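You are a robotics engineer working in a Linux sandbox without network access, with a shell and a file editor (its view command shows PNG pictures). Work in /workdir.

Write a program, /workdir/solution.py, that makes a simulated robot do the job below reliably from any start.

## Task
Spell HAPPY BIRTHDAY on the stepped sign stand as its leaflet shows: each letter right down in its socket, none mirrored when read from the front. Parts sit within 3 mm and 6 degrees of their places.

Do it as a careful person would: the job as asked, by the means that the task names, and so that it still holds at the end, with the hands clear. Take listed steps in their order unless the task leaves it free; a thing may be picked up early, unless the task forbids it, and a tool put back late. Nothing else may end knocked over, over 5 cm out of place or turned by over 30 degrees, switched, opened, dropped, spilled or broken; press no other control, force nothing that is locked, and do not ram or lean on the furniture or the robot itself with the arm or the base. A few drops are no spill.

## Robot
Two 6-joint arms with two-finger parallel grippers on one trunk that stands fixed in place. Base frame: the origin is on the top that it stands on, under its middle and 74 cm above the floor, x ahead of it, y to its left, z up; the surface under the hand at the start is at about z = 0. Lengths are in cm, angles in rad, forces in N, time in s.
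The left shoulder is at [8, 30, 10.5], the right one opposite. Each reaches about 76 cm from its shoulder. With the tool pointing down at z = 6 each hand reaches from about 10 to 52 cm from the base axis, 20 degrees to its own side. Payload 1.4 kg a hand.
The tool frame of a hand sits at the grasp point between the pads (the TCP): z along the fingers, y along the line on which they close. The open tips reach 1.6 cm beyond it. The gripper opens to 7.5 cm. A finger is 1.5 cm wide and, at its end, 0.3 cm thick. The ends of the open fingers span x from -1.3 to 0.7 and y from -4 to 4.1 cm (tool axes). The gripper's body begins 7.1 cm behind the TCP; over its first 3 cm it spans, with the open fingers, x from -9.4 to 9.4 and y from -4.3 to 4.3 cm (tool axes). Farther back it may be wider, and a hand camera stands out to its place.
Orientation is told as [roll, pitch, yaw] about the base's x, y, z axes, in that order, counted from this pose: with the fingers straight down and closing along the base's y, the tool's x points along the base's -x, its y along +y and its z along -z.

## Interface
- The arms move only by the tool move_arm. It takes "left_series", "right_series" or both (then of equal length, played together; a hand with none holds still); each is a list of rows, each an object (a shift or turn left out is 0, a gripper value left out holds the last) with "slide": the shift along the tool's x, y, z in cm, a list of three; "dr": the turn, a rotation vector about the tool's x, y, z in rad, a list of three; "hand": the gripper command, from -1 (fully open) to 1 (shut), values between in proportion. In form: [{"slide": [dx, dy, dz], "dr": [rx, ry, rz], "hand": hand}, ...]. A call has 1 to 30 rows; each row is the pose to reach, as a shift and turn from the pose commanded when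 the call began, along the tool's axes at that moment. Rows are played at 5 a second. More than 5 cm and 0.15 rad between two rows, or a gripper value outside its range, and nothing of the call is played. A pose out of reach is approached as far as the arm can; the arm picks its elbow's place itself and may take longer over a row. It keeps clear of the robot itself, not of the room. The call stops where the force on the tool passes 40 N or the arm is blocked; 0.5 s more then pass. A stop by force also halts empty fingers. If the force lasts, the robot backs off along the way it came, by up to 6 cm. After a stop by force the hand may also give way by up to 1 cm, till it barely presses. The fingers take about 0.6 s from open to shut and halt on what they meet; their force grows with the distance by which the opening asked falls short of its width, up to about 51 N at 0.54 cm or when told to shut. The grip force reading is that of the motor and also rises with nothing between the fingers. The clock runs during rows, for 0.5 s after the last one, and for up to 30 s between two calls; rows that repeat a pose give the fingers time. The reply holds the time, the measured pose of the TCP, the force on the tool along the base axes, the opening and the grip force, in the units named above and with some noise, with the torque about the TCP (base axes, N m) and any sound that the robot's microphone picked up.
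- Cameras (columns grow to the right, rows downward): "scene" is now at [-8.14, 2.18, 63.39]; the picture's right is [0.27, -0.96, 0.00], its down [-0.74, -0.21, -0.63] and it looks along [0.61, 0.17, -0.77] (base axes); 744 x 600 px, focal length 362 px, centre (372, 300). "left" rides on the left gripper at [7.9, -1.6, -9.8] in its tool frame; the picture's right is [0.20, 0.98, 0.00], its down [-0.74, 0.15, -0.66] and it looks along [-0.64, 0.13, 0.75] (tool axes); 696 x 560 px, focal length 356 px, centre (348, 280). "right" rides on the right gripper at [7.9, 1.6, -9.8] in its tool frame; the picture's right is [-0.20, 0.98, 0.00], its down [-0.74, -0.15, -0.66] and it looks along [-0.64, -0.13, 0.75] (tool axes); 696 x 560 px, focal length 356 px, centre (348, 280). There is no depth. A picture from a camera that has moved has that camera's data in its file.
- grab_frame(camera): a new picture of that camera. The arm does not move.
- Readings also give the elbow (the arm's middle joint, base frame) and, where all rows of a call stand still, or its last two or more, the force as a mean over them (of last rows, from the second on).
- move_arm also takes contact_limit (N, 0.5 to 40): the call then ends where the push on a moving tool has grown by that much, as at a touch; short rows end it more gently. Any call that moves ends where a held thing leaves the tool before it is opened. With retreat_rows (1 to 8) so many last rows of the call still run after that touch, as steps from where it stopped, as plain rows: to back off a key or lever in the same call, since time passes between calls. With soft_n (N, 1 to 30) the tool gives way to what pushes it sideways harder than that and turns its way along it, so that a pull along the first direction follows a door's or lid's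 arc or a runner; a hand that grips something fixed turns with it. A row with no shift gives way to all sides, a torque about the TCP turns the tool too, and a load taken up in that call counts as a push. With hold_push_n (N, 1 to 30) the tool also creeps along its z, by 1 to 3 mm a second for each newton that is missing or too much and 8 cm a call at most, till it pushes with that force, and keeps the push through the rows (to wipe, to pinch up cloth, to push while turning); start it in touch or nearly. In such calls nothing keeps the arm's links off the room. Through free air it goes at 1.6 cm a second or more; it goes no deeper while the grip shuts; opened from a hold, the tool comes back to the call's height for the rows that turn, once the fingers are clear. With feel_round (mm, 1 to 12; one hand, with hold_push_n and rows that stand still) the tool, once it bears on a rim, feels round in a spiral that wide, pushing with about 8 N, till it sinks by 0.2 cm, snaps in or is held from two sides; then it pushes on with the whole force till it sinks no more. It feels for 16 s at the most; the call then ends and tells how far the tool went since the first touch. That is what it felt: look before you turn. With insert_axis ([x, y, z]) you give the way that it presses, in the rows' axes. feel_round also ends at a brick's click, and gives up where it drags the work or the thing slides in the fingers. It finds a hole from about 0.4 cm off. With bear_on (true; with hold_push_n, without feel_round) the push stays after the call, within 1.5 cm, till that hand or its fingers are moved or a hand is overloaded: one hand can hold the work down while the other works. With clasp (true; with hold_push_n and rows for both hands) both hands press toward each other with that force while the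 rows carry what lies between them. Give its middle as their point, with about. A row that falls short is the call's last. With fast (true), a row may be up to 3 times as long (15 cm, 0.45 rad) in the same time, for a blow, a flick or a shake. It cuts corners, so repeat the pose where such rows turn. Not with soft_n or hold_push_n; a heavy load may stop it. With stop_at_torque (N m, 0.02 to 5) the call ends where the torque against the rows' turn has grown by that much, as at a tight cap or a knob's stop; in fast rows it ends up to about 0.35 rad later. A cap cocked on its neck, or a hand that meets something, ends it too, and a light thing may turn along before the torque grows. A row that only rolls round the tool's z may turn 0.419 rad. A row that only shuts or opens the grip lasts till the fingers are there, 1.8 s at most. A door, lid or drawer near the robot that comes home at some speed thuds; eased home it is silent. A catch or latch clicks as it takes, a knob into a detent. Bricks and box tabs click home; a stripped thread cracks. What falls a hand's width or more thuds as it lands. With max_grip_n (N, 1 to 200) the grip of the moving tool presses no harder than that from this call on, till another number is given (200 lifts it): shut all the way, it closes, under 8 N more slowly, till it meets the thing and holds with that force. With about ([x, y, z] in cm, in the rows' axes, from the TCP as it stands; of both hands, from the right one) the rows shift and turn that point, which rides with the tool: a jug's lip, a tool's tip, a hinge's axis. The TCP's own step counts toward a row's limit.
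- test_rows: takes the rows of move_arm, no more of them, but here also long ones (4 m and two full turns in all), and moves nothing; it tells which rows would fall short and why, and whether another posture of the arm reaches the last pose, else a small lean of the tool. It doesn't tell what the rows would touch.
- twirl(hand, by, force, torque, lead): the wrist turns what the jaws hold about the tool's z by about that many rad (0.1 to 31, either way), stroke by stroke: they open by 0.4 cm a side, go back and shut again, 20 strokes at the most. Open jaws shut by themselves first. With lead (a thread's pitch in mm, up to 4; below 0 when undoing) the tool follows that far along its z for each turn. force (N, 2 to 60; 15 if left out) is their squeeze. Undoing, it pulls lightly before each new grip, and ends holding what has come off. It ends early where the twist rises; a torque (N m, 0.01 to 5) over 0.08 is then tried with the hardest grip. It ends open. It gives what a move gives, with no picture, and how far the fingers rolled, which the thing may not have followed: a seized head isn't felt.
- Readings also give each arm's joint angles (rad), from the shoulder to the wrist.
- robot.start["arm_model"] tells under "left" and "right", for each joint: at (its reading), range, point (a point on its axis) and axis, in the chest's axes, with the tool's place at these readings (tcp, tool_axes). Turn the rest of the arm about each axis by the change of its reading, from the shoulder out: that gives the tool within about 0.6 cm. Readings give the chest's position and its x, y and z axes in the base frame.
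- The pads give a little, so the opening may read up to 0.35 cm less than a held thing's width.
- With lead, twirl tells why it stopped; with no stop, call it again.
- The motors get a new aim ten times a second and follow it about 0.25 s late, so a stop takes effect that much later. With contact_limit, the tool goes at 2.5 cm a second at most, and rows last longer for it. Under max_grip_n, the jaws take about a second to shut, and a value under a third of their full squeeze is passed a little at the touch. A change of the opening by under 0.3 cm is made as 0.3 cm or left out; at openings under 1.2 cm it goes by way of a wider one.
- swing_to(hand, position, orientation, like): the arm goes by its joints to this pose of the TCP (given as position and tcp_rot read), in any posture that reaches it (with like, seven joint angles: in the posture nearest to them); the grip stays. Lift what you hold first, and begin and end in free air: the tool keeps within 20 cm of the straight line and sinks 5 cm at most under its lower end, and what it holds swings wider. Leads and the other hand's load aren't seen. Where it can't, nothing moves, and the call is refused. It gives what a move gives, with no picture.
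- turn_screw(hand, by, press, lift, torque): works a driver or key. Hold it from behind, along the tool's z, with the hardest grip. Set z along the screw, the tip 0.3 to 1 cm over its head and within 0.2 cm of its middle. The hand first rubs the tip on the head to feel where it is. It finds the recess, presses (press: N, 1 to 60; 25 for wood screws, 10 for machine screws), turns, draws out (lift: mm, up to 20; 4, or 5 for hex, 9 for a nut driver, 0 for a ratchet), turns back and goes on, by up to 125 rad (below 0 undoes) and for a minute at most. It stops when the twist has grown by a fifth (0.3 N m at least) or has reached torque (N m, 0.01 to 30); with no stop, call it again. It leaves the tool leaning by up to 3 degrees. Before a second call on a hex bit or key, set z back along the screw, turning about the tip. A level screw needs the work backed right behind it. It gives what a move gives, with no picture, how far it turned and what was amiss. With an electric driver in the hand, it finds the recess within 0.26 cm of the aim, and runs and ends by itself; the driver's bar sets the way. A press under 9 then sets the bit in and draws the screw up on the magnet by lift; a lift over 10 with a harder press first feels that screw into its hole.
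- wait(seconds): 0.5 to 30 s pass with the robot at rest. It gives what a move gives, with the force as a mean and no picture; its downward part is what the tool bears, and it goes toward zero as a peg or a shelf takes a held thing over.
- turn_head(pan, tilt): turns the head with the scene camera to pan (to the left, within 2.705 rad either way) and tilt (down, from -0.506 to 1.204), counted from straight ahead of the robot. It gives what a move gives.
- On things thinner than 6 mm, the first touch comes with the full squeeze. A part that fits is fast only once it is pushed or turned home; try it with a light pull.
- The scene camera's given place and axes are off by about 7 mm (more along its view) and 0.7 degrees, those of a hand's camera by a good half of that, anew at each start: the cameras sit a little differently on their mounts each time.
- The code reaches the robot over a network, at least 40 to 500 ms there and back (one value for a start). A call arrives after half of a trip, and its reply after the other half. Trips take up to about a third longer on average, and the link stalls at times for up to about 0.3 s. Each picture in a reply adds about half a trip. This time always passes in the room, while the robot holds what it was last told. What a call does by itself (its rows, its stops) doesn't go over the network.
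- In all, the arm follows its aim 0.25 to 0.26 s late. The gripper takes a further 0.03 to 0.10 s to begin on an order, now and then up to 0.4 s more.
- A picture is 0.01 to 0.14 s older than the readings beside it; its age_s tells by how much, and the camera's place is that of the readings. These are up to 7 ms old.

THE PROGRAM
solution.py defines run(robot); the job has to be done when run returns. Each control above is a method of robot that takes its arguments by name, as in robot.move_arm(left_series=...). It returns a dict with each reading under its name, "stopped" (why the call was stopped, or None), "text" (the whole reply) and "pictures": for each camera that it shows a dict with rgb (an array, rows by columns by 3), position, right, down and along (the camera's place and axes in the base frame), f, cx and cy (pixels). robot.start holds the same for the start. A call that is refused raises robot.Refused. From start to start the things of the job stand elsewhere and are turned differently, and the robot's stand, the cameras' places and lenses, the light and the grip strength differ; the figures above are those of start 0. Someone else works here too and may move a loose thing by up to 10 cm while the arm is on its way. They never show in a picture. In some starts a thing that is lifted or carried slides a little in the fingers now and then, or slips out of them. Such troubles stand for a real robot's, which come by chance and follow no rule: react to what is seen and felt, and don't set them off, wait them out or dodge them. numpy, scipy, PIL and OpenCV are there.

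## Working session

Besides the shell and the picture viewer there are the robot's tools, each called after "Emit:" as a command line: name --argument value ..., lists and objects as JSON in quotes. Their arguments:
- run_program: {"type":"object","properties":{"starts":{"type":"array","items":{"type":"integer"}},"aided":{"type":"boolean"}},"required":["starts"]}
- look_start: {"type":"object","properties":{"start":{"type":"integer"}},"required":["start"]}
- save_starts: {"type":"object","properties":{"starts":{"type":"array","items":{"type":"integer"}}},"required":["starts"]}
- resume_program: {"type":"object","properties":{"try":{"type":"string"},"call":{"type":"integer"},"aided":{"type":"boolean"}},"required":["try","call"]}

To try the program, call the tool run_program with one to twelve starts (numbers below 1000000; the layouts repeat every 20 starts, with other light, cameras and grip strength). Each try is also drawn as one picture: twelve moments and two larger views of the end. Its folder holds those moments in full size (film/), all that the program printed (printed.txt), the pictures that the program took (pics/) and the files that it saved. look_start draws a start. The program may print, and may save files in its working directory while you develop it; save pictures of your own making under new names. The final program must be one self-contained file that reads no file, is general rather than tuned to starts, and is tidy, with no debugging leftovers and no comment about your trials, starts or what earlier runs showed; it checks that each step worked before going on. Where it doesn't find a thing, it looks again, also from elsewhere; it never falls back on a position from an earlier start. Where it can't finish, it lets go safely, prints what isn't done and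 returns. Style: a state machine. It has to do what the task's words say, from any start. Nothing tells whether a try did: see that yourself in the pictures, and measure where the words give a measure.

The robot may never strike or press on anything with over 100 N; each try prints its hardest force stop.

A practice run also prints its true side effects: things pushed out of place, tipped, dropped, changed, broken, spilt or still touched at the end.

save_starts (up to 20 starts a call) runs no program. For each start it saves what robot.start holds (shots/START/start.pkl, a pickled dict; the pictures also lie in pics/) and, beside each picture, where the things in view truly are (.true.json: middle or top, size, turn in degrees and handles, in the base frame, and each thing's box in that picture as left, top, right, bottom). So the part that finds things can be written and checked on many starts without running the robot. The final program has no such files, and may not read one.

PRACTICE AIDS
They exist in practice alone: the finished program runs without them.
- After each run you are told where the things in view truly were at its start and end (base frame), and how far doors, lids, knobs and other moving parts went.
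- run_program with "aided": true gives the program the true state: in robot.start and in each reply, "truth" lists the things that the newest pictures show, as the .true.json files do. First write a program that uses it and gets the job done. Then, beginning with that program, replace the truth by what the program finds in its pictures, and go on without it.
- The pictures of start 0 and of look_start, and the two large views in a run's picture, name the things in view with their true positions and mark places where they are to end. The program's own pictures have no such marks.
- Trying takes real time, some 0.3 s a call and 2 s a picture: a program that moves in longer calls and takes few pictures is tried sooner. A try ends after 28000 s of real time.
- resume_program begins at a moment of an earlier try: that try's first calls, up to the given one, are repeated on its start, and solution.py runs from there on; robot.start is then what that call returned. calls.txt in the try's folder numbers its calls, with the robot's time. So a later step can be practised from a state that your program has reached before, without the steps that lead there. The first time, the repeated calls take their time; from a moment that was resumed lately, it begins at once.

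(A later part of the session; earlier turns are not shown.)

```bash
cd /workdir; cat src/s1_geometry.py src/s2_shapes.py src/s3_vision.py 2>/dev/null || ls src
```

```text
"""Spell HAPPY BIRTHDAY on the stepped sign stand.

Lengths are in cm and angles in rad. A pose is a 4 x 4 matrix. The frame of the
stand and of a letter has x in the reading direction, y to the rear and z up.
"""
import functools
import itertools
import math
from collections import Counter
from dataclasses import dataclass, field, replace

import cv2
import numpy as np
from scipy.optimize import least_squares
from scipy.spatial import ConvexHull
from scipy.spatial.transform import Rotation

# ---------------------------------------------------------------- geometry

X, Y, Z = np.eye(3)
DOWN = np.diag([-1.0, 1.0, -1.0, 1.0])


def shift(offset):
    """Pose that only translates."""
    result = np.eye(4)
    result[:3, 3] = offset
    return result


def turn(vector):
    """Pose that only rotates, by a rotation vector."""
    result = np.eye(4)
    result[:3, :3] = cv2.Rodrigues(np.asarray(vector, float))[0]
    return result


def from_twist(twist):
    return shift(twist[:3]) @ turn(twist[3:])


def inverse(pose):
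    result = np.eye(4)
    result[:3, :3] = pose[:3, :3].T
    result[:3, 3] = -pose[:3, 3] @ pose[:3, :3]
    return result


def twist_between(start, end):
    """Shift and rotation vector from one pose to another, in the axes of the first."""
    step = inverse(start) @ end
    return np.concatenate([step[:3, 3], Rotation.from_matrix(step[:3, :3]).as_rotvec()])


def gap(start, end):
    """Distance and angle between two poses."""
    twist = twist_between(start, end)
    return np.linalg.norm(twist[:3]), np.linalg.norm(twist[3:])


def is_near(first, second, length, angle):
    return all(np.less(gap(first, second), (length, angle)))


def from_axes(axes, origin):
    left, _, right = np.linalg.svd(np.transpose(axes))
    result = shift(origin)
    result[:3, :3] = left @ right
    return result


def level_frame(tool):
    """The frame at the TCP with x along the pads, y across them and z up."""
    return from_axes([np.cross(tool[:3, 1], Z), tool[:3, 1], Z], tool[:3, 3])


def on_table(x, y, yaw):
    return shift([x, y, 0]) @ turn(yaw * Z)


def heading(pose):
    return math.atan2(pose[1, 0], pose[0, 0])


def place(pose, points):
    return points @ pose[:3, :3].T + pose[:3, 3]


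def unit(vectors):
    return vectors / np.maximum(np.linalg.norm(vectors, axis=-1, keepdims=True), 1e-9)


def dot(first, second):
    return (first * second).sum(-1)


# ---------------------------------------------------------------- shapes of the things

FOOT = np.array([1.6, 1.0, 0.98])       # half length, half depth, height
HALF_THICK, STROKE = 0.638, 0.393       # half thickness of a glyph, radius of its strokes
LOW, HIGH = 1.18, 4.66                  # heights between which the strokes run
SOCKET = np.array([1.64, 1.04, 0.8])    # half length, half depth, depth
PITCH = 4.0
# Each step of the stand: its word, half length, front, rear, height, middle of the sockets.
STEPS = (('HAPPY', 10.6, 0.8, 5.8, 6.8, 3.3), ('BIRTHDAY', 16.6, -5.8, 0.8, 2.2, -2.5))
BEVEL = 0.04                            # how far inside the outer edges of the stand they appear
LEAFLET_SIZE = (21.0, 19.3, 15.3, 26.5)  # half width, depth, how far back its top lies, height
ONE_WAY = 'PBRD'                        # letters that read wrongly from behind


def bowl(right, bulge, top, bottom):
    """A stroke that leaves the stem, bends round in half an ellipse and comes back."""
    angle = np.linspace(0, math.pi, 9)
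    arc = zip(right - bulge * (1 - np.sin(angle)), bottom + (top - bottom) * (1 + np.cos(angle)) / 2)
    return [(STEM[0][0], top), *arc, (STEM[0][0], bottom)]


STEM = [(-0.993, LOW), (-0.993, HIGH)]
STROKES = {
    'H': [STEM, [(0.993, LOW), (0.993, HIGH)], [(-0.99, 2.97), (0.99, 2.97)]],
    'A': [[(-1.07, LOW), (0, HIGH), (1.07, LOW)], [(-0.7, 2.16), (0.7, 2.16)]],
    'P': [STEM, bowl(1.04, 0.91, HIGH, 2.77)],
    'Y': [[(-1.09, HIGH), (0, 2.86), (1.09, HIGH)], [(0, LOW), (0, 2.86)]],
    'B': [STEM, bowl(0.89, 0.82, HIGH, 3.22), bowl(1.05, 1.3, 3.22, LOW)],
    'I': [[(0, LOW), (0, HIGH)], [(-0.59, HIGH), (0.59, HIGH)], [(-0.59, LOW), (0.59, LOW)]],
    'R': [STEM, bowl(0.99, 0.84, HIGH, 2.86), [(-0.04, 2.86), (1.02, LOW)]],
    'T': [[(0, LOW), (0, HIGH)], [(-1.085, HIGH), (1.085, HIGH)]],
    'D': [STEM, bowl(1.09, 1.65, HIGH, LOW)],
}


class Convex:
    """A convex solid, given by its corners."""

    def __init__(self, corners):
        self.corners = np.array(corners, float)
        self.planes = np.unique(ConvexHull(self.corners).equations.round(6), axis=0)

    def distance(self, points):
        return (points @ self.planes[:, :3].T + self.planes[:, 3]).max(-1)

    def span(self, eye, points):
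        """Where the rays from the eye (0) through the points (1) enter and leave."""
        rate = (points - eye) @ self.planes[:, :3].T
        cross = -(self.planes[:, :3] @ eye + self.planes[:, 3]) / np.where(rate == 0, 1e-12, rate)
        return np.where(rate < 0, cross, 0).max(1), np.where(rate >= 0, cross, 1e3).min(1)

    def cast(self, eye, points):
        enter, leave = self.span(eye, points)
        return np.where(enter < leave, enter, np.inf)


def box(low, high):
    return Convex(list(itertools.product(*zip(low, high))))


class Glyph:
    """The coloured part of a letter: round-ended strokes, drawn out along y."""

    CELL, REACH = 0.025, 4.0

    def __init__(self, strokes):
        self.segments = np.array([pair for stroke in strokes for pair in zip(stroke, stroke[1:])], float)
        self.bounds = box([-1.6, -HALF_THICK, FOOT[2]], [1.6, HALF_THICK, HIGH + STROKE])
        self.corner = np.array([0, 3.0]) - self.REACH
        ticks = np.arange(0, 2 * self.REACH, self.CELL)
        self.grid = self.flat_distance(np.stack(np.meshgrid(ticks, ticks), -1) + self.corner)
        self.outlines = self.trace()
        angle = np.arange(12) * math.pi / 6
        ring = STROKE * np.column_stack([np.cos(angle), np.sin(angle)])
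        flat = np.maximum((self.segments[:, :, None] + ring).reshape(len(self.segments), -1, 2), [-9, FOOT[2]])
        self.pieces = np.concatenate([np.insert(flat, 1, y, axis=2) for y in (-HALF_THICK, HALF_THICK)], 1)

    def flat_distance(self, points):
        nearest = np.inf
        for start, end in self.segments:
            along = np.clip((points - start) @ (end - start) / ((end - start) @ (end - start)), 0, 1)
            nearest = np.minimum(nearest, np.linalg.norm(points - start - along[..., None] * (end - start), axis=-1))
        return np.maximum(nearest - STROKE, FOOT[2] - points[..., 1])

    def trace(self):
        """Closed runs of points on the outline of the face, each with its normals."""
        outlines = []
        for contour in cv2.findContours((self.grid < 0).astype(np.uint8), cv2.RETR_LIST, cv2.CHAIN_APPROX_NONE)[0]:
            points = contour[:, 0] * self.CELL + self.corner
            for _ in range(2):
                distance = self.flat_distance(points)
                normals = unit(np.column_stack([self.flat_distance(points + 1e-4 * axis) - distance for axis in np.eye(2)]))
                points = points - distance[:, None] * normals
            outlines.append((np.insert(points, 1, 0, axis=1), np.insert(normals, 1, 0, axis=1)))
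        return outlines

    def look_up(self, points):
        cell = np.clip((points[..., ::2] - self.corner) / self.CELL + 0.5, 0, len(self.grid) - 1).astype(int)
        return self.grid[cell[..., 1], cell[..., 0]]

    def distance(self, points):
        flat, depth = self.look_up(points), abs(points[..., 1]) - HALF_THICK
        solid = np.where((flat > 0) & (depth > 0), np.hypot(flat, depth), np.maximum(flat, depth))
        return np.maximum(solid, self.bounds.distance(points))

    def cast(self, eye, points):
        enter, leave = self.bounds.span(eye, points)
        marks = enter[:, None] + (leave - enter)[:, None] * np.linspace(0, 1, 24)
        inside = self.look_up(eye + marks[..., None] * (points - eye)[:, None]) < 0
        return np.where(inside & (enter < leave)[:, None], marks, np.inf).min(1)

    def edges(self, eye):
        """Rim of the glyph as seen from the eye: points, tangents and outward directions."""
        found = []
        for points, normals in self.outlines:
            facing = dot(normals, eye - points) > 0
            for y in (-1, 1):
                rim = (facing != (y * eye[1] > HALF_THICK)) & (np.arange(len(points)) % 7 == 0)
                outward = np.where(facing[rim, None], y * Y, normals[rim])
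                found.append((points[rim] + y * HALF_THICK * Y, np.cross(normals[rim], Y), outward))
            for index in np.nonzero(facing != np.roll(facing, 1))[0]:
                pair, outward = points[[index - 1, index]], normals[index - 1] + normals[index]
                bulge = pair[np.argmax(pair @ outward)]
                if normals[index - 1] @ normals[index] < 0.9:
                    bulge = np.array([bulge[0], 0, FOOT[2]]) if bulge[2] < FOOT[2] + 0.1 else None
                if bulge is not None:
                    line = bulge + np.linspace(-0.7, 0.7, 7)[:, None] * HALF_THICK * Y
                    found.append((line, np.tile(Y, (7, 1)), np.tile(outward, (7, 1))))
        points, tangents, outward = map(np.vstack, zip(*found))
        across = unit(np.cross(tangents, eye - points))
        across *= np.sign(dot(across, outward))[:, None]
        free = np.isinf(self.cast(eye, points + 0.04 * across)) & np.isinf(self.cast(eye, points + 0.15 * across))
        return points[free], tangents[free], across[free], np.zeros(free.sum(), bool)


class Wireframe:
    """Straight edges, each between a first face and a second one that lies in more shade."""

    def __init__(self, lines, spacing):
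        rows = []
        for start, end, first, second, rim in lines:
            start, end = np.array(start, float), np.array(end, float)
            count = max(2, int(np.linalg.norm(end - start) / spacing[rim]))
            rows += [(start + (end - start) * (i + 1) / (count + 1), unit(end - start), first, second, rim)
                     for i in range(count)]
        self.points, self.tangents, self.first, self.second, self.crease = map(np.array, zip(*rows))

    def edges(self, eye):
        """Edges seen from the eye: points, tangents, outward directions and which are creases."""
        sight = unit(eye - self.points)
        first, second = dot(self.first, sight), dot(self.second, sight)
        rim = (first * second < 0) & (self.crease != 'hole')
        seen = np.where(self.crease == 'plain', rim, first > 0.1)
        outward = np.where((first > 0)[:, None], self.second, self.first)
        return self.points[seen], self.tangents[seen], outward[seen], ~rim[seen]


def ring_lines(low, high, height, face, crease):
    corners = [(low[0], low[1]), (high[0], low[1]), (high[0], high[1]), (low[0], high[1])]
    sides = [side * (-1 if crease == 'hole' else 1) for side in (-Y, X, Y, -X)]
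    return [((*corners[i], height), (*corners[(i + 1) % 4], height), face, sides[i], crease) for i in range(4)]


def box_lines(low, high):
    posts = [((x, y, low[2]), (x, y, high[2]), side * X, end * Y, 'plain')
             for x, side in ((low[0], -1), (high[0], 1)) for y, end in ((low[1], -1), (high[1], 1))]
    return ring_lines(low, high, high[2], Z, 'top') + ring_lines(low, high, low[2], -Z, 'plain') + posts


@dataclass
class Shape:
    solids: list                                  # for collisions and lines of sight
    rims: dict = field(default_factory=dict)      # edge models by the colour of their surface

    def __post_init__(self):
        corners = np.vstack([getattr(solid, 'bounds', solid).corners for solid in self.solids])
        self.middle = (corners.min(0) + corners.max(0)) / 2
        self.radius = np.linalg.norm(corners - self.middle, axis=1).max()


@dataclass(eq=False)
class Body:
    shape: Shape
    pose: np.ndarray

    @property
    def middle(self):
        return place(self.pose, self.shape.middle)

    def distance(self, points):
        local = place(inverse(self.pose), points)
        return np.min([solid.distance(local) for solid in self.shape.solids], axis=0)

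    def cast(self, eye, points):
        back = inverse(self.pose)
        return np.min([solid.cast(place(back, eye), place(back, points)) for solid in self.shape.solids], axis=0)


def make_letters():
    low, high = -FOOT * [1, 1, 0], FOOT
    foot, frame = box(low, high), Wireframe(box_lines(low + 0.18 * Z, high), {'top': 0.18, 'plain': 0.18})
    glyphs = {kind: Glyph(strokes) for kind, strokes in STROKES.items()}
    return {kind: Shape([glyph, foot], {kind: glyph, 'pale': frame}) for kind, glyph in glyphs.items()}


def make_stand():
    """The shape of the stand, and the kind and seated pose of each letter in the leaflet's order."""
    solids, lines, seats = [], [], []
    for word, half, front, rear, height, row in STEPS:
        solids.append(box([-half, front, 0], [half, rear, height]))
        outline = box_lines([BEVEL - half, front + BEVEL, 0.1], [half - BEVEL, rear - BEVEL, height])
        lines += [line for line in outline if word == 'HAPPY' or min(line[0][1], line[1][1]) < 0]
        for index, kind in enumerate(word):
            middle = np.array([(index - (len(word) - 1) / 2) * PITCH, row])
            lines += ring_lines(middle - SOCKET[:2] - BEVEL / 2, middle + SOCKET[:2] + BEVEL / 2, height, Z, 'hole')
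            seats.append((kind, shift([*middle, height - SOCKET[2]])))
    return Shape(solids, {'wood': Wireframe(lines, {'hole': 0.3, 'top': 0.8, 'plain': 1.0})}), seats


def make_leaflet():
    """The folded card behind the stand, from the middle of its lower front edge."""
    half, depth, ridge, height = LEAFLET_SIZE
    corners = [(x, y, z) for x in (-half, half) for y, z in ((0, 0), (depth, 0), (ridge, height))]
    return Shape([Convex(corners)])


def resting_poses(shape):
    """Poses in which a letter lies on the table: on its front, its back, either side, or its head."""
    glyph, foot = shape.solids
    planes = ConvexHull(np.vstack([glyph.pieces.reshape(-1, 3), foot.corners])).equations
    poses = []
    for side in (-Y, Y, -X, X, Z):
        near = planes[planes[:, :3] @ side > 0.85]
        plane = near[np.argmax(near[:, :3] @ [0, 0, 2.0] + near[:, 3])]
        pose = shift(-plane[3] * Z)
        pose[:3, :3] = Rotation.align_vectors([-Z], [plane[:3]])[0].as_matrix()
        poses.append(pose)
    return poses


LETTERS = make_letters()
LYING = {kind: resting_poses(shape) for kind, shape in LETTERS.items()}
STAND, SEATS = make_stand()
LEAFLET = make_leaflet()


# ---------------------------------------------------------------- vision

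# Ranges of hue (degrees) and of saturation for each surface, with the table taken as grey.
COLOURS = {'B': [(312, 346, 0.35, 1)], 'H': [(346, 369, 0.38, 1)], 'I': [(9, 24, 0.5, 1), (9, 29, 0.7, 1)],
           'D': [(9, 24.5, 0.32, 1)], 'P': [(35, 60, 0.52, 1), (29, 60, 0.72, 1)], 'Y': [(80, 135, 0.3, 1)],
           'T': [(155, 197, 0.3, 1)], 'A': [(203, 240, 0.3, 1)], 'R': [(248, 292, 0.25, 1)],
           'wood': [(23.5, 37, 0.27, 0.72)], 'pale': [(0, 361, -1, 0.22)]}


def table_colour(pictures, part=np.s_[:240:4, ::4]):
    """The middling colour of what is nearly grey in that part of the pictures."""
    pixels = np.vstack([np.asarray(picture['rgb'], np.float32)[part].reshape(-1, 3) for picture in pictures])
    most, least = pixels.max(1), pixels.min(1)
    plain = pixels[(most - least < 0.25 * most) & (most > 70) & (most < 225)]
    return np.median(plain, axis=0) if len(plain) else np.full(3, 160, np.float32)


class View:
    """A picture with the pose of its camera and the bodies of the robot that hide things in it."""

    def __init__(self, picture, grey, pose, screens=()):
        self.pose, self.screens = pose, list(screens)
        self.focal, self.centre = picture['f'], np.array([picture['cx'], picture['cy']]) - 0.5
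        self.image = cv2.GaussianBlur(np.asarray(picture['rgb'], np.float32) / grey, (0, 0), 0.7)
        self.size = np.array(self.image.shape[1::-1])
        self.hue, self.saturation, self.value = cv2.split(cv2.cvtColor(self.image, cv2.COLOR_RGB2HSV))
        self.masks = {}

    @property
    def eye(self):
        return self.pose[:3, 3]

    def mask(self, colour):
        if colour not in self.masks:
            inside = np.zeros(self.hue.shape, bool)
            for first, last, least, most in COLOURS[colour]:
                hue = (self.hue >= first) & (self.hue < last) | (self.hue < last - 360)
                inside |= hue & (self.saturation > least) & (self.saturation <= most)
            inside &= self.value > (0.55 if colour == 'pale' else 0.15)
            self.masks[colour] = inside.astype(np.uint8)
        return self.masks[colour]

    def depth(self, points):
        return (points - self.eye) @ self.pose[:3, 2]

    def project(self, points):
        local = (points - self.eye) @ self.pose[:3, :3]
        return self.centre + self.focal * local[..., :2] / np.maximum(local[..., 2:], 0.5)

    def rays(self, pixels):
        flat = (np.asarray(pixels) - self.centre) / self.focal
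        return np.insert(flat, 2, 1, axis=-1) @ self.pose[:3, :3].T

    def at_height(self, pixels, height):
        rays = self.rays(pixels)
        return self.eye + rays * (height - self.eye[2]) / np.minimum(rays[..., 2:], -0.02)

    def shows(self, points, others=(), border=4):
        """Which of the points lie in the picture with nothing in front of them."""
        pixels = self.project(points)
        seen = (self.depth(points) > 3) & (pixels > border).all(1) & (pixels < self.size - 1 - border).all(1)
        sight = unit(points - self.eye)
        reach = np.linalg.norm(points - self.eye, axis=1)
        for body in (*self.screens, *others):
            near = seen & (np.linalg.norm(np.cross(sight, body.middle - self.eye), axis=1) < body.shape.radius)
            if near.any():
                seen[near] = body.cast(self.eye, points[near]) > 1 - 0.12 / reach[near]
        return seen

    def find_edges(self, body, others, reach, colours):
        """Search across each expected edge of the body for the edge in the picture.

        Returns model points, the pixels found, the normals there and how many were sought.
        """
        found, sought = [], 0
        for colour in colours or body.shape.rims:
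            points, tangents, outward, crease = body.shape.rims[colour].edges(place(inverse(body.pose), self.eye))
            marks = place(body.pose, points)
            seen = self.shows(marks, [body, *others])
            for other in others:
                near = seen & (np.linalg.norm(marks - other.middle, axis=1) < other.shape.radius + 0.2)
                if near.any():
                    seen[near] = other.distance(marks[near]) > 0.12
            if not seen.any():
                continue
            points, tangents, outward, crease = points[seen], tangents[seen], outward[seen], crease[seen, None]
            pixels, ahead, aside = (self.project(place(body.pose, points + 0.01 * step))
                                    for step in (0, tangents, outward))
            normals = unit((ahead - pixels)[:, ::-1] * [1, -1])
            normals *= np.sign(dot(aside - pixels, normals))[:, None]
            offsets = np.arange(-reach - 3, reach + 4)
            line = (pixels[:, None] + offsets[:, None] * normals[:, None]).astype(np.float32)
            profile = cv2.remap(self.image, line, None, cv2.INTER_LINEAR, borderMode=cv2.BORDER_REPLICATE)
            own = cv2.remap(self.mask(colour), line, None, cv2.INTER_NEAREST)
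            change = profile[:, 4:-2] - profile[:, 2:-4]
            strength, darker = np.sqrt((change ** 2).mean(2)), change.mean(2) < 0
            inner, outer = np.maximum(own[:, :-6], own[:, 1:-5]), own[:, 6:]
            if colour in LETTERS:
                likely = inner * (1 - np.minimum(outer, own[:, 5:-1]))
            else:
                likely = inner * np.where(crease, outer * darker, np.where(outer, 0.5 * darker, 1))
            peak = np.zeros(strength.shape, bool)
            peak[:, 1:-1] = (strength[:, 1:-1] >= strength[:, :-2]) & (strength[:, 1:-1] > strength[:, 2:])
            nearness = np.exp(-(offsets[3:-3] / reach) ** 2)
            score = np.minimum(strength, 0.2) * (strength > 0.03) * likely * peak * nearness
            good = score.max(1) > 0.01
            best = score.argmax(1)[good]
            before, at, after = (strength[good, best + i] for i in (-1, 0, 1))
            offset = best - reach + 0.5 * (before - after) / np.minimum(before - 2 * at + after, -1e-6)
            found.append((points[good], pixels[good] + offset[:, None] * normals[good], normals[good]))
            sought += len(points)
        empty = (np.zeros((0, 3)), np.zeros((0, 2)), np.zeros((0, 2)))
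        return (*map(np.vstack, zip(empty, *found)), sought)

    def edge_errors(self, pose, pivot, points, pixels, normals):
        """Pixel errors of edge points, and their rates for a twist of the pose about the pivot."""
        to_camera = inverse(self.pose) @ pose
        local = place(to_camera, points)
        errors = dot(self.project(place(pose, points)) - pixels, normals)
        rate = np.column_stack([normals, -dot(normals, local[:, :2]) / local[:, 2]]) * self.focal / local[:, 2:]
        rate = rate @ (to_camera @ pivot)[:3, :3]
        return errors, np.hstack([rate, np.cross(place(inverse(pivot), points), rate)])


@dataclass
class Fit:
    pose: np.ndarray
    hits: int               # edge points that lie where the pose has them
    sought: int
    information: np.ndarray  # of the twist about the pivot

    @property
    def share(self):
        return self.hits / max(self.sought, 1)


def fit_pose(shape, guess, views, spread, reaches, others=(), colours=None, pivot=np.eye(4), prior=None):
    """Move a shape until its edges lie on those in the views.

    The spread tells how far the pose may be from the prior (the guess, if none is given),
    as a twist of the pivot, a frame fixed to the shape.
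    The reaches are the search widths in pixels, round by round.
    """
    pose, prior = guess, (guess if prior is None else prior) @ pivot
    stiffness = np.diag(np.asarray(spread, float) ** -2)
    for reach in reaches:
        edges = [view.find_edges(Body(shape, pose), others, reach, colours) for view in views]
        scale = 0.7 if reach <= 3 else reach / 2.5
        for _ in range(3):
            errors, rates = map(np.concatenate, zip(*(view.edge_errors(pose, pivot, *found[:3])
                                                      for view, found in zip(views, edges))))
            weights = 0.3 / (scale + errors ** 2 / scale) ** 2
            information = rates.T @ (rates * weights[:, None])
            pull = rates.T @ (weights * errors) - stiffness @ twist_between(pose @ pivot, prior)
            pose = pose @ pivot @ from_twist(-np.linalg.solve(information + stiffness, pull)) @ inverse(pivot)
    pose = from_axes(pose[:3, :3].T, pose[:3, 3])
    return Fit(pose, int((abs(errors) < 0.9).sum()), sum(found[3] for found in edges), information)
```

```bash
cd /workdir; cat src/s4* src/s5*
```

```text
# ---------------------------------------------------------------- shape and kinematics of the arms

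SIDES = {'left': 1.0, 'right': -1.0}
HIP = np.array([6.0, 30.0, 10.5])       # point on the first axis of the left arm
SHOULDER, UPPER_ARM, WRIST = 2.0, 26.4, 7.4
FOREARM, BEND = math.hypot(24.5, 6.0), math.atan2(6.0, 24.5)
HUB_TO_TCP = np.array([4.4, 0.0, 16.63])
LOWEST = np.array([-2.583, -1.536, BEND, -1.536, 0.035, -2.059])
HIGHEST = np.array([3.019, 2.059, 3.054, 1.536, 3.107, 2.059])
SAG = np.array([2.2e-4, 1.5e-4, 7e-4])  # give of shoulder, elbow and wrist per cm of the hand's lever
# Outline of a finger's inner face (tool x, z), and its thickness by z.
FINGER_FRONT = np.array([(0.5, 1.6), (0.7, 0.8), (0.9, -2.0), (1.1, -7.0)])
FINGER_BACK = np.array([(-1.1, 1.6), (-1.6, 0.8), (-3.0, -1.3), (-5.0, -3.2), (-7.0, -4.3), (-9.6, -5.2), (-9.6, -7.0)])
FINGER_THICKNESS = ([-6.0, 1.6], [2.6, 0.3])
FULL_OPENING = 7.5


def chain(side, joints):
    """Tool poses, and the places of shoulder, elbow, wrist and hub, for any number of postures."""
    sign, q = SIDES[side], np.moveaxis(np.asarray(joints, float)[..., None], -2, 0)
    out = np.cos(q[0]) * X - sign * np.sin(q[0]) * Y
    aside = np.cos(q[0]) * Y + sign * np.sin(q[0]) * X
    forearm, hand = q[1] + q[2] - BEND, q[1] + q[2] + q[3]
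    shoulder = HIP * [1, sign, 1] + SHOULDER * out
    elbow = shoulder + UPPER_ARM * (out * np.sin(q[1]) + Z * np.cos(q[1]))
    wrist = elbow + FOREARM * (out * np.sin(forearm) + Z * np.cos(forearm))
    ahead, under = out * np.sin(hand) + Z * np.cos(hand), out * np.cos(hand) - Z * np.sin(hand)
    hub = wrist + WRIST * ahead
    along = ahead * np.sin(q[4]) - sign * aside * np.cos(q[4])
    across = aside * np.sin(q[4]) + sign * ahead * np.cos(q[4])
    front = under * np.cos(q[5]) - sign * across * np.sin(q[5])
    closing = across * np.cos(q[5]) + sign * under * np.sin(q[5])
    tool = np.zeros(hub.shape[:-1] + (4, 4))
    tool[..., :3, :] = np.stack([front, closing, along, hub + HUB_TO_TCP[0] * front + HUB_TO_TCP[2] * along], -1)
    tool[..., 3, 3] = 1
    return tool, np.stack([shoulder, elbow, wrist, hub, hub - 6.5 * under], -2)


def solve_joints(side, tool):
    """Joint angles that put the tool at a pose, or None if it is too far away."""
    sign, front, along = SIDES[side], tool[:3, 0], tool[:3, 2]
    hub = tool[:3, 3] - tool[:3, :3] @ HUB_TO_TCP - HIP * [1, sign, 1]
    bearing = math.atan2(hub[1], hub[0])
    out, aside = np.array([[math.cos(bearing), math.sin(bearing), 0], [-math.sin(bearing), math.cos(bearing), 0]])
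    hand = math.atan2(-along[2], along @ out) + math.pi / 2
    far, up = hub @ out - SHOULDER - WRIST * math.sin(hand), hub[2] - WRIST * math.cos(hand)
    cosine = (far * far + up * up - UPPER_ARM ** 2 - FOREARM ** 2) / (2 * UPPER_ARM * FOREARM)
    if abs(cosine) >= 1:
        return None
    elbow = math.acos(cosine)
    shoulder = math.atan2(far, up) - math.atan2(FOREARM * math.sin(elbow), UPPER_ARM + FOREARM * cosine)
    swing = math.acos(np.clip(-sign * along @ aside, -1, 1))
    under = out * math.cos(hand) - Z * math.sin(hand)
    across = aside * math.sin(swing) + sign * (out * math.sin(hand) + Z * math.cos(hand)) * math.cos(swing)
    return np.array([-sign * bearing, shoulder, elbow + BEND, hand - shoulder - elbow - BEND, swing,
                     -sign * math.atan2(front @ across, front @ under)])


def leeway(joints):
    """How far the nearest joint is from the end of its range."""
    return min((joints - LOWEST).min(), (HIGHEST - joints).min())


def sag(joints):
    """How much further the weight of the hand bends the joints than their motors tell."""
    q = np.moveaxis(joints, -1, 0)
    hand = (WRIST + 4) * np.sin(q[1] + q[2] + q[3])
    forearm = hand + FOREARM * np.sin(q[1] + q[2] - BEND)
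    result = np.zeros(np.shape(joints))
    result[..., 1:4] = SAG * np.stack([forearm + UPPER_ARM * np.sin(q[1]), forearm, hand], -1)
    return result


def finger_bodies(tool, opening):
    """The fingers, slightly enlarged, as they stand in the way of the hand's camera."""
    bodies = []
    for sign in (-1, 1):
        corners = [(x, sign * (opening / 2 + y), z) for x, z, thickness in
                   ((0.5, 1.7, 0.45), (-1.2, 1.7, 0.45), (0.5, -1.0, 0.9), (0.5, -7, 2.9), (-7, -5, 2.9))
                   for y in (0, thickness)]
        bodies.append(Body(Shape([Convex(corners)]), tool))
    return bodies + [Body(Shape([box([-9.4, -4.9, -11], [1.6, 4.9, -6.3])]), tool)]


@functools.lru_cache
def hand_balls(side, opening):
    """Balls (x, y, z, radius in the tool frame) that fill the fingers, the gripper and its camera."""
    balls = []
    for z in (1.6, 1.2, 0.8, 0.3, -0.2, -0.8, -1.4, -2.1, -3.0, -4.0, -5.2):
        front, back = (np.interp(-z, -edge[:, 1], edge[:, 0]) for edge in (FINGER_FRONT, FINGER_BACK))
        radius = np.interp(z, *FINGER_THICKNESS) / 2
        for sign in (-1, 1):
            balls += [(x, sign * opening / 2, z, 0) for x in (front, back)]
            balls += [(x, sign * (opening / 2 + radius), z, radius) for x in np.linspace(back + radius, front - radius, 3)]
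    balls += [(x, y, -8.2, 1.7) for x in (-8.2, -5.6, -3.0, -0.4) for y in (-2.9, 0, 2.9)]
    balls += [(-4.4, 0, z, 3.3) for z in (-11, -14, -17)]
    balls += [(8.7, -1.8 * SIDES[side], -10.7, 2.1), (5.5, -SIDES[side], -12, 1.8), (2, 0, -12, 1.8)]
    return np.array(balls)


def link_balls(points):
    """Centres and radii of balls along the upper arm, the forearm and the wrist."""
    marks = ((0, 1, (0, 0.2, 0.4, 0.6, 0.8, 1), 4.5), (1, 2, (0.2, 0.4, 0.6, 0.8, 1), 4.5),
             (2, 3, (0.5, 1), 3.8), (3, 4, (1,), 3.8))
    centres = [points[..., a, :] + part * (points[..., b, :] - points[..., a, :])
               for a, b, parts, _ in marks for part in parts]
    return np.stack(centres, -2), np.array([radius for _, _, parts, radius in marks for _ in parts])


def link_bodies(tool, points):
    """Rough hulls of an arm's links and gripper, as they stand in the way of the other cameras."""
    cube = np.array(list(itertools.product((-4.5, 4.5), repeat=3)))
    joints = [points[0] * [1, 1, 0], *points[:4]]
    hulls = [np.vstack([start + cube, end + cube]) for start, end in zip(joints, joints[1:])]
    hulls.append(place(tool, box([-10, -5, -20], [10.5, 5, -5]).corners))
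    return [Body(Shape([Convex(hull)]), np.eye(4)) for hull in hulls]


# ---------------------------------------------------------------- moving an arm

ROW_SHIFT, ROW_TURN = 4.2, 0.135        # longest step between two rows of a call
FINGERTIP = np.array([0.45, 3.9, 1.6])  # outermost point of an open finger, as its camera sees it
# Heights of the poses on the way up from a letter or a seat, and how far the hand may lean outward there.
RISES = ((0, 0.04), (1.3, 0.06), (2.5, 0.14), (3.8, 0.24), (5.0, 0.34), (6.5, 0.44))
# Usual size of an arm's errors: joint offsets, twist of the camera's mount, shift and tilt of the base.
ERROR_SPREAD = np.concatenate([np.repeat([0.008, 0.04, 0.3, 0.006], 3), [1.0, 0.6, 0.2, 0.015, 0.015]])


class Halted(Exception):
    """A move could not be made, or did not run to its end."""


class Arm:
    """One arm. Postures are joint angles as the motors read them; poses are calibrated ones."""

    def __init__(self, robot, side):
        self.robot, self.side = robot, side
        sign = SIDES[side]
        self.lens = from_axes([[0.202 * sign, 0.979, 0.002 * sign], [-0.738, 0.153 * sign, -0.657],
                               [-0.643, 0.133 * sign, 0.754]], [7.88, -1.57 * sign, -9.8])
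        self.set_errors(np.zeros(len(ERROR_SPREAD)))
        self.grey = table_colour([robot.start['pictures'][side]])
        self.read(robot.start)
        self.command, self.in_step = self.posture, False
        self.trim = np.zeros(6)         # what is added to a command to make up for friction and load

    def set_errors(self, errors):
        self.errors, self.offsets = errors, errors[:6]
        self.mount = self.lens @ from_twist(errors[6:12])
        hip = shift(HIP * [1, SIDES[self.side], 0])
        self.base = hip @ from_twist(np.append(errors[12:], 0)) @ inverse(hip)

    def read(self, reply):
        tool = shift(reply[self.side + '_position'])
        tool[:3, :3] = Rotation.from_euler('xyz', reply[self.side + '_tcp_rot']).as_matrix() @ DOWN[:3, :3]
        self.posture = self.posture_of(tool, reply)
        self.opening = reply[self.side + '_gripper_width']
        self.force = np.array(reply[self.side + '_force'])

    def posture_of(self, tool, reply=None):
        posture = solve_joints(self.side, tool)
        if posture is None:
            return np.delete(reply[self.side + '_joint angles'], 2) if reply else self.posture
        return posture

    def frames(self, postures):
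        tools, points = chain(self.side, postures + self.offsets + sag(postures))
        return self.base @ tools, place(self.base, points)

    def tool(self, posture=None):
        return self.frames(self.posture if posture is None else posture)[0]

    def camera(self, posture=None):
        return self.tool(posture) @ self.mount

    def aim(self, tool, room=0.03):
        """The posture that brings the tool to a pose with that much room in every joint, or None."""
        joints = solve_joints(self.side, inverse(self.base) @ tool)
        if joints is None:
            return None
        posture = joints - self.offsets - sag(joints - self.offsets)
        return posture if min(leeway(joints), leeway(posture)) > room else None

    def ease(self, tool, most, about=1.6):
        """The pose, leant outward about a point on the tool's z by as little as the wrist needs; or None."""
        pivot = shift(place(tool, about * Z))
        axis = unit(np.cross(tool[:3, 3] - HIP * [1, SIDES[self.side], 1], Z))
        for angle in np.linspace(0, most, 5):
            leant = pivot @ turn(angle * axis) @ inverse(pivot) @ tool
            if self.aim(leant, 0.04) is not None:
                return leant
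        return None

    def way_up(self, tool):
        """Poses from this one straight up, as far as the arm gets."""
        eased = (self.ease(shift(rise * Z) @ tool, lean) for rise, lean in RISES)
        return list(itertools.takewhile(lambda pose: pose is not None, eased))

    def bodies(self):
        tool, points = self.frames(self.posture)
        return finger_bodies(tool, self.opening) + link_bodies(tool, points)

    def shoot(self):
        """A picture from the hand's camera, and the posture in which it was taken."""
        picture = self.robot.grab_frame(camera=self.side)['pictures'][self.side]
        read = from_axes([picture['right'], picture['down'], picture['along']], picture['position'])
        self.posture = self.posture_of(read @ inverse(self.lens))
        return picture, self.posture

    def make_view(self, picture, posture):
        tool, points = self.frames(posture)
        return View(picture, self.grey, tool @ self.mount, finger_bodies(tool, self.opening) + link_bodies(tool, points)[:2])

    def look(self):
        return self.make_view(*self.shoot())

    def play(self, commands, opening=None, **options):
        """One call through the commanded postures."""
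        start, rows = chain(self.side, self.command)[0], []
        for tool in chain(self.side, commands)[0]:
            twist = twist_between(start, tool)
            rows.append({'slide': twist[:3].tolist(), 'dr': twist[3:].tolist()})
            if opening is not None:
                rows[-1]['hand'] = float(np.clip(1 - opening / 3.77, -1, 1)) if opening < FULL_OPENING else -1.0
        try:
            reply = self.robot.move_arm(**{self.side + '_series': rows}, **options)
        except self.robot.Refused as refusal:
            raise Halted(str(refusal)) from None
        self.read(reply)
        self.command = np.array(commands[-1])
        trouble = reply['stopped'] or next((key for key in reply if 'out of reach' in key), None)
        if trouble:
            self.command, self.trim, self.in_step = self.posture, np.zeros(6), False
            raise Halted(trouble)

    def get_in_step(self):
        """Give an absolute command, so that the shifts of later rows start from a known pose."""
        tool = chain(self.side, self.posture)[0]
        angles = Rotation.from_matrix((tool @ DOWN)[:3, :3]).as_euler('xyz')
        try:
            reply = self.robot.swing_to(hand=self.side, position=tool[:3, 3].tolist(), orientation=angles.tolist(),
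                                        like=np.insert(self.posture, 2, 0).tolist())
        except self.robot.Refused:
            return
        self.command, self.trim, self.in_step = self.posture, np.zeros(6), True
        self.read(reply)

    def sweep(self, posture, opening=None):
        """Move all joints evenly to a posture, easing in and out."""
        self.trim = np.zeros(6)
        tools = chain(self.side, np.linspace(self.command, posture, 13))[0]
        steps = np.array([gap(*pair) for pair in zip(tools, tools[1:])]) / [ROW_SHIFT, ROW_TURN]
        length = 12 * steps.max()
        calls = int(length / 18) + 1
        eased = (1 - np.cos(np.linspace(0, math.pi, int(1.57 * length / calls) + 3)[1:])) / 2
        for end in np.linspace(self.command, posture, calls + 1)[1:]:
            self.play(self.command + eased[:, None] * (end - self.command), opening)

    def path(self, tools, step):
        """Commands along straight lines from the commanded pose through the given ones."""
        commands, start = [], self.tool(self.command - self.trim)
        for tool in tools:
            twist, (length, angle) = twist_between(start, tool), gap(start, tool)
            count = int(max(length / step, angle / min(0.2 * step, 0.1))) + 1
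            commands += [self.aim(start @ from_twist(twist * (i + 1) / count), 0.004) for i in range(count)]
            start = tool
        if any(command is None for command in commands):
            raise Halted('the way is out of reach')
        return [np.clip(command + self.trim, LOWEST + 0.002, HIGHEST - 0.002) for command in commands]

    def glide(self, *tools, step=1.0, **options):
        """Move the tool along straight lines, by about that many cm a row."""
        commands = [self.command, *self.path(tools, step)]
        commands = commands[1:] + commands[-1:]
        for first in range(0, len(commands), 30):
            self.play(commands[first:first + 30], **options)

    def settle(self, tool, within=0.08, rounds=4, step=1.0):
        """Glide to a pose in free air, and correct the command until the joints are there."""
        self.glide(tool, step=step)
        wanted = self.command - self.trim
        for _ in range(rounds):
            length, angle = gap(self.tool(), tool)
            if length < within and angle < 0.1 * within:
                break
            self.trim = np.clip(self.trim + wanted - self.posture, -0.03, 0.03)
            self.play([np.clip(wanted + self.trim, LOWEST + 0.002, HIGHEST - 0.002)] * 2)

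    def relax(self):
        """Stop pressing on what the hand has run up against."""
        self.play([np.clip(self.posture + self.trim, LOWEST + 0.002, HIGHEST - 0.002)] * 2)

    def rise(self):
        """Go straight up into free air."""
        tool = self.tool()
        way = [self.ease(shift(rise * Z) @ tool, lean + 0.04) for rise, lean in RISES[1:]]
        self.glide(*(pose for pose in way if pose is not None), step=1.3)

    def set_opening(self, opening, rows=3):
        self.play([self.command] * rows, opening)


@dataclass
class Sighting:
    """The stand as a hand's camera saw it."""
    arm: Arm
    posture: np.ndarray
    view: View
    fit: Fit


def find_fingertips(views):
    """Pixels of the two open fingertips: the top of what is dark in all pictures alike."""
    dark = np.median([view.value for view in views], axis=0) < 0.62
    _, parts = cv2.connectedComponents(dark.astype(np.uint8))
    rows, columns = np.nonzero(parts == np.bincount(parts[dark], minlength=1).argmax())
    tips = []
    for half in (columns < views[0].centre[0], columns > views[0].centre[0]):
        if not half.any():
            return None
        top = rows[half].min()
        tips.append([columns[half & (rows <= top + 2)].mean(), top - 0.5])
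    return np.array(tips)


def calibrate(sightings, stand):
    """Fit the errors of the arms and the pose of the stand to the sightings.

    Returns that pose and, for each sighting, its misfit in standard deviations.
    """
    arms = list(dict.fromkeys(sighting.arm for sighting in sightings))
    noise = np.diag(np.repeat([0.06, 0.0025], 3) ** 2)
    weights = [np.linalg.inv(np.linalg.cholesky(noise + np.linalg.inv(each.fit.information + 1e-3 * np.eye(6))))
               for each in sightings]
    seen = [inverse(each.view.pose) @ each.fit.pose for each in sightings]
    views = {arm: [each.view for each in sightings if each.arm is arm] for arm in arms}
    tips = {arm: find_fingertips(views[arm]) for arm in arms if len(views[arm]) >= 3}

    def misfits(values):
        for arm, errors in zip(arms, np.split(values[3:], len(arms))):
            arm.set_errors(errors)
        parts = []
        for each, weight, relative in zip(sightings, weights, seen):
            pivot = shift(inverse(relative)[:3, 3])
            parts.append(weight @ twist_between(on_table(*values[:3]) @ pivot, each.arm.camera(each.posture) @ relative @ pivot))
        for arm, pixels in tips.items():
            if pixels is not None:
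                local = place(inverse(arm.mount), FINGERTIP * [[1, -1, 1], [1, 1, 1]])
                view = views[arm][0]
                parts.append((view.centre + view.focal * local[:, :2] / local[:, 2:] - pixels).ravel() / 0.8)
        return np.concatenate(parts + [arm.errors / ERROR_SPREAD for arm in arms])

    start = np.concatenate([[*stand[:2, 3], heading(stand)]] + [arm.errors for arm in arms])
    scale = np.concatenate([[0.5, 0.5, 0.02]] + [ERROR_SPREAD] * len(arms))
    values = least_squares(misfits, start, loss='soft_l1', f_scale=2.0, x_scale=scale, ftol=1e-4).x
    misfit = misfits(values)[:6 * len(sightings)].reshape(-1, 6)
    return on_table(*values[:3]), np.sqrt((misfit ** 2).mean(1))
```

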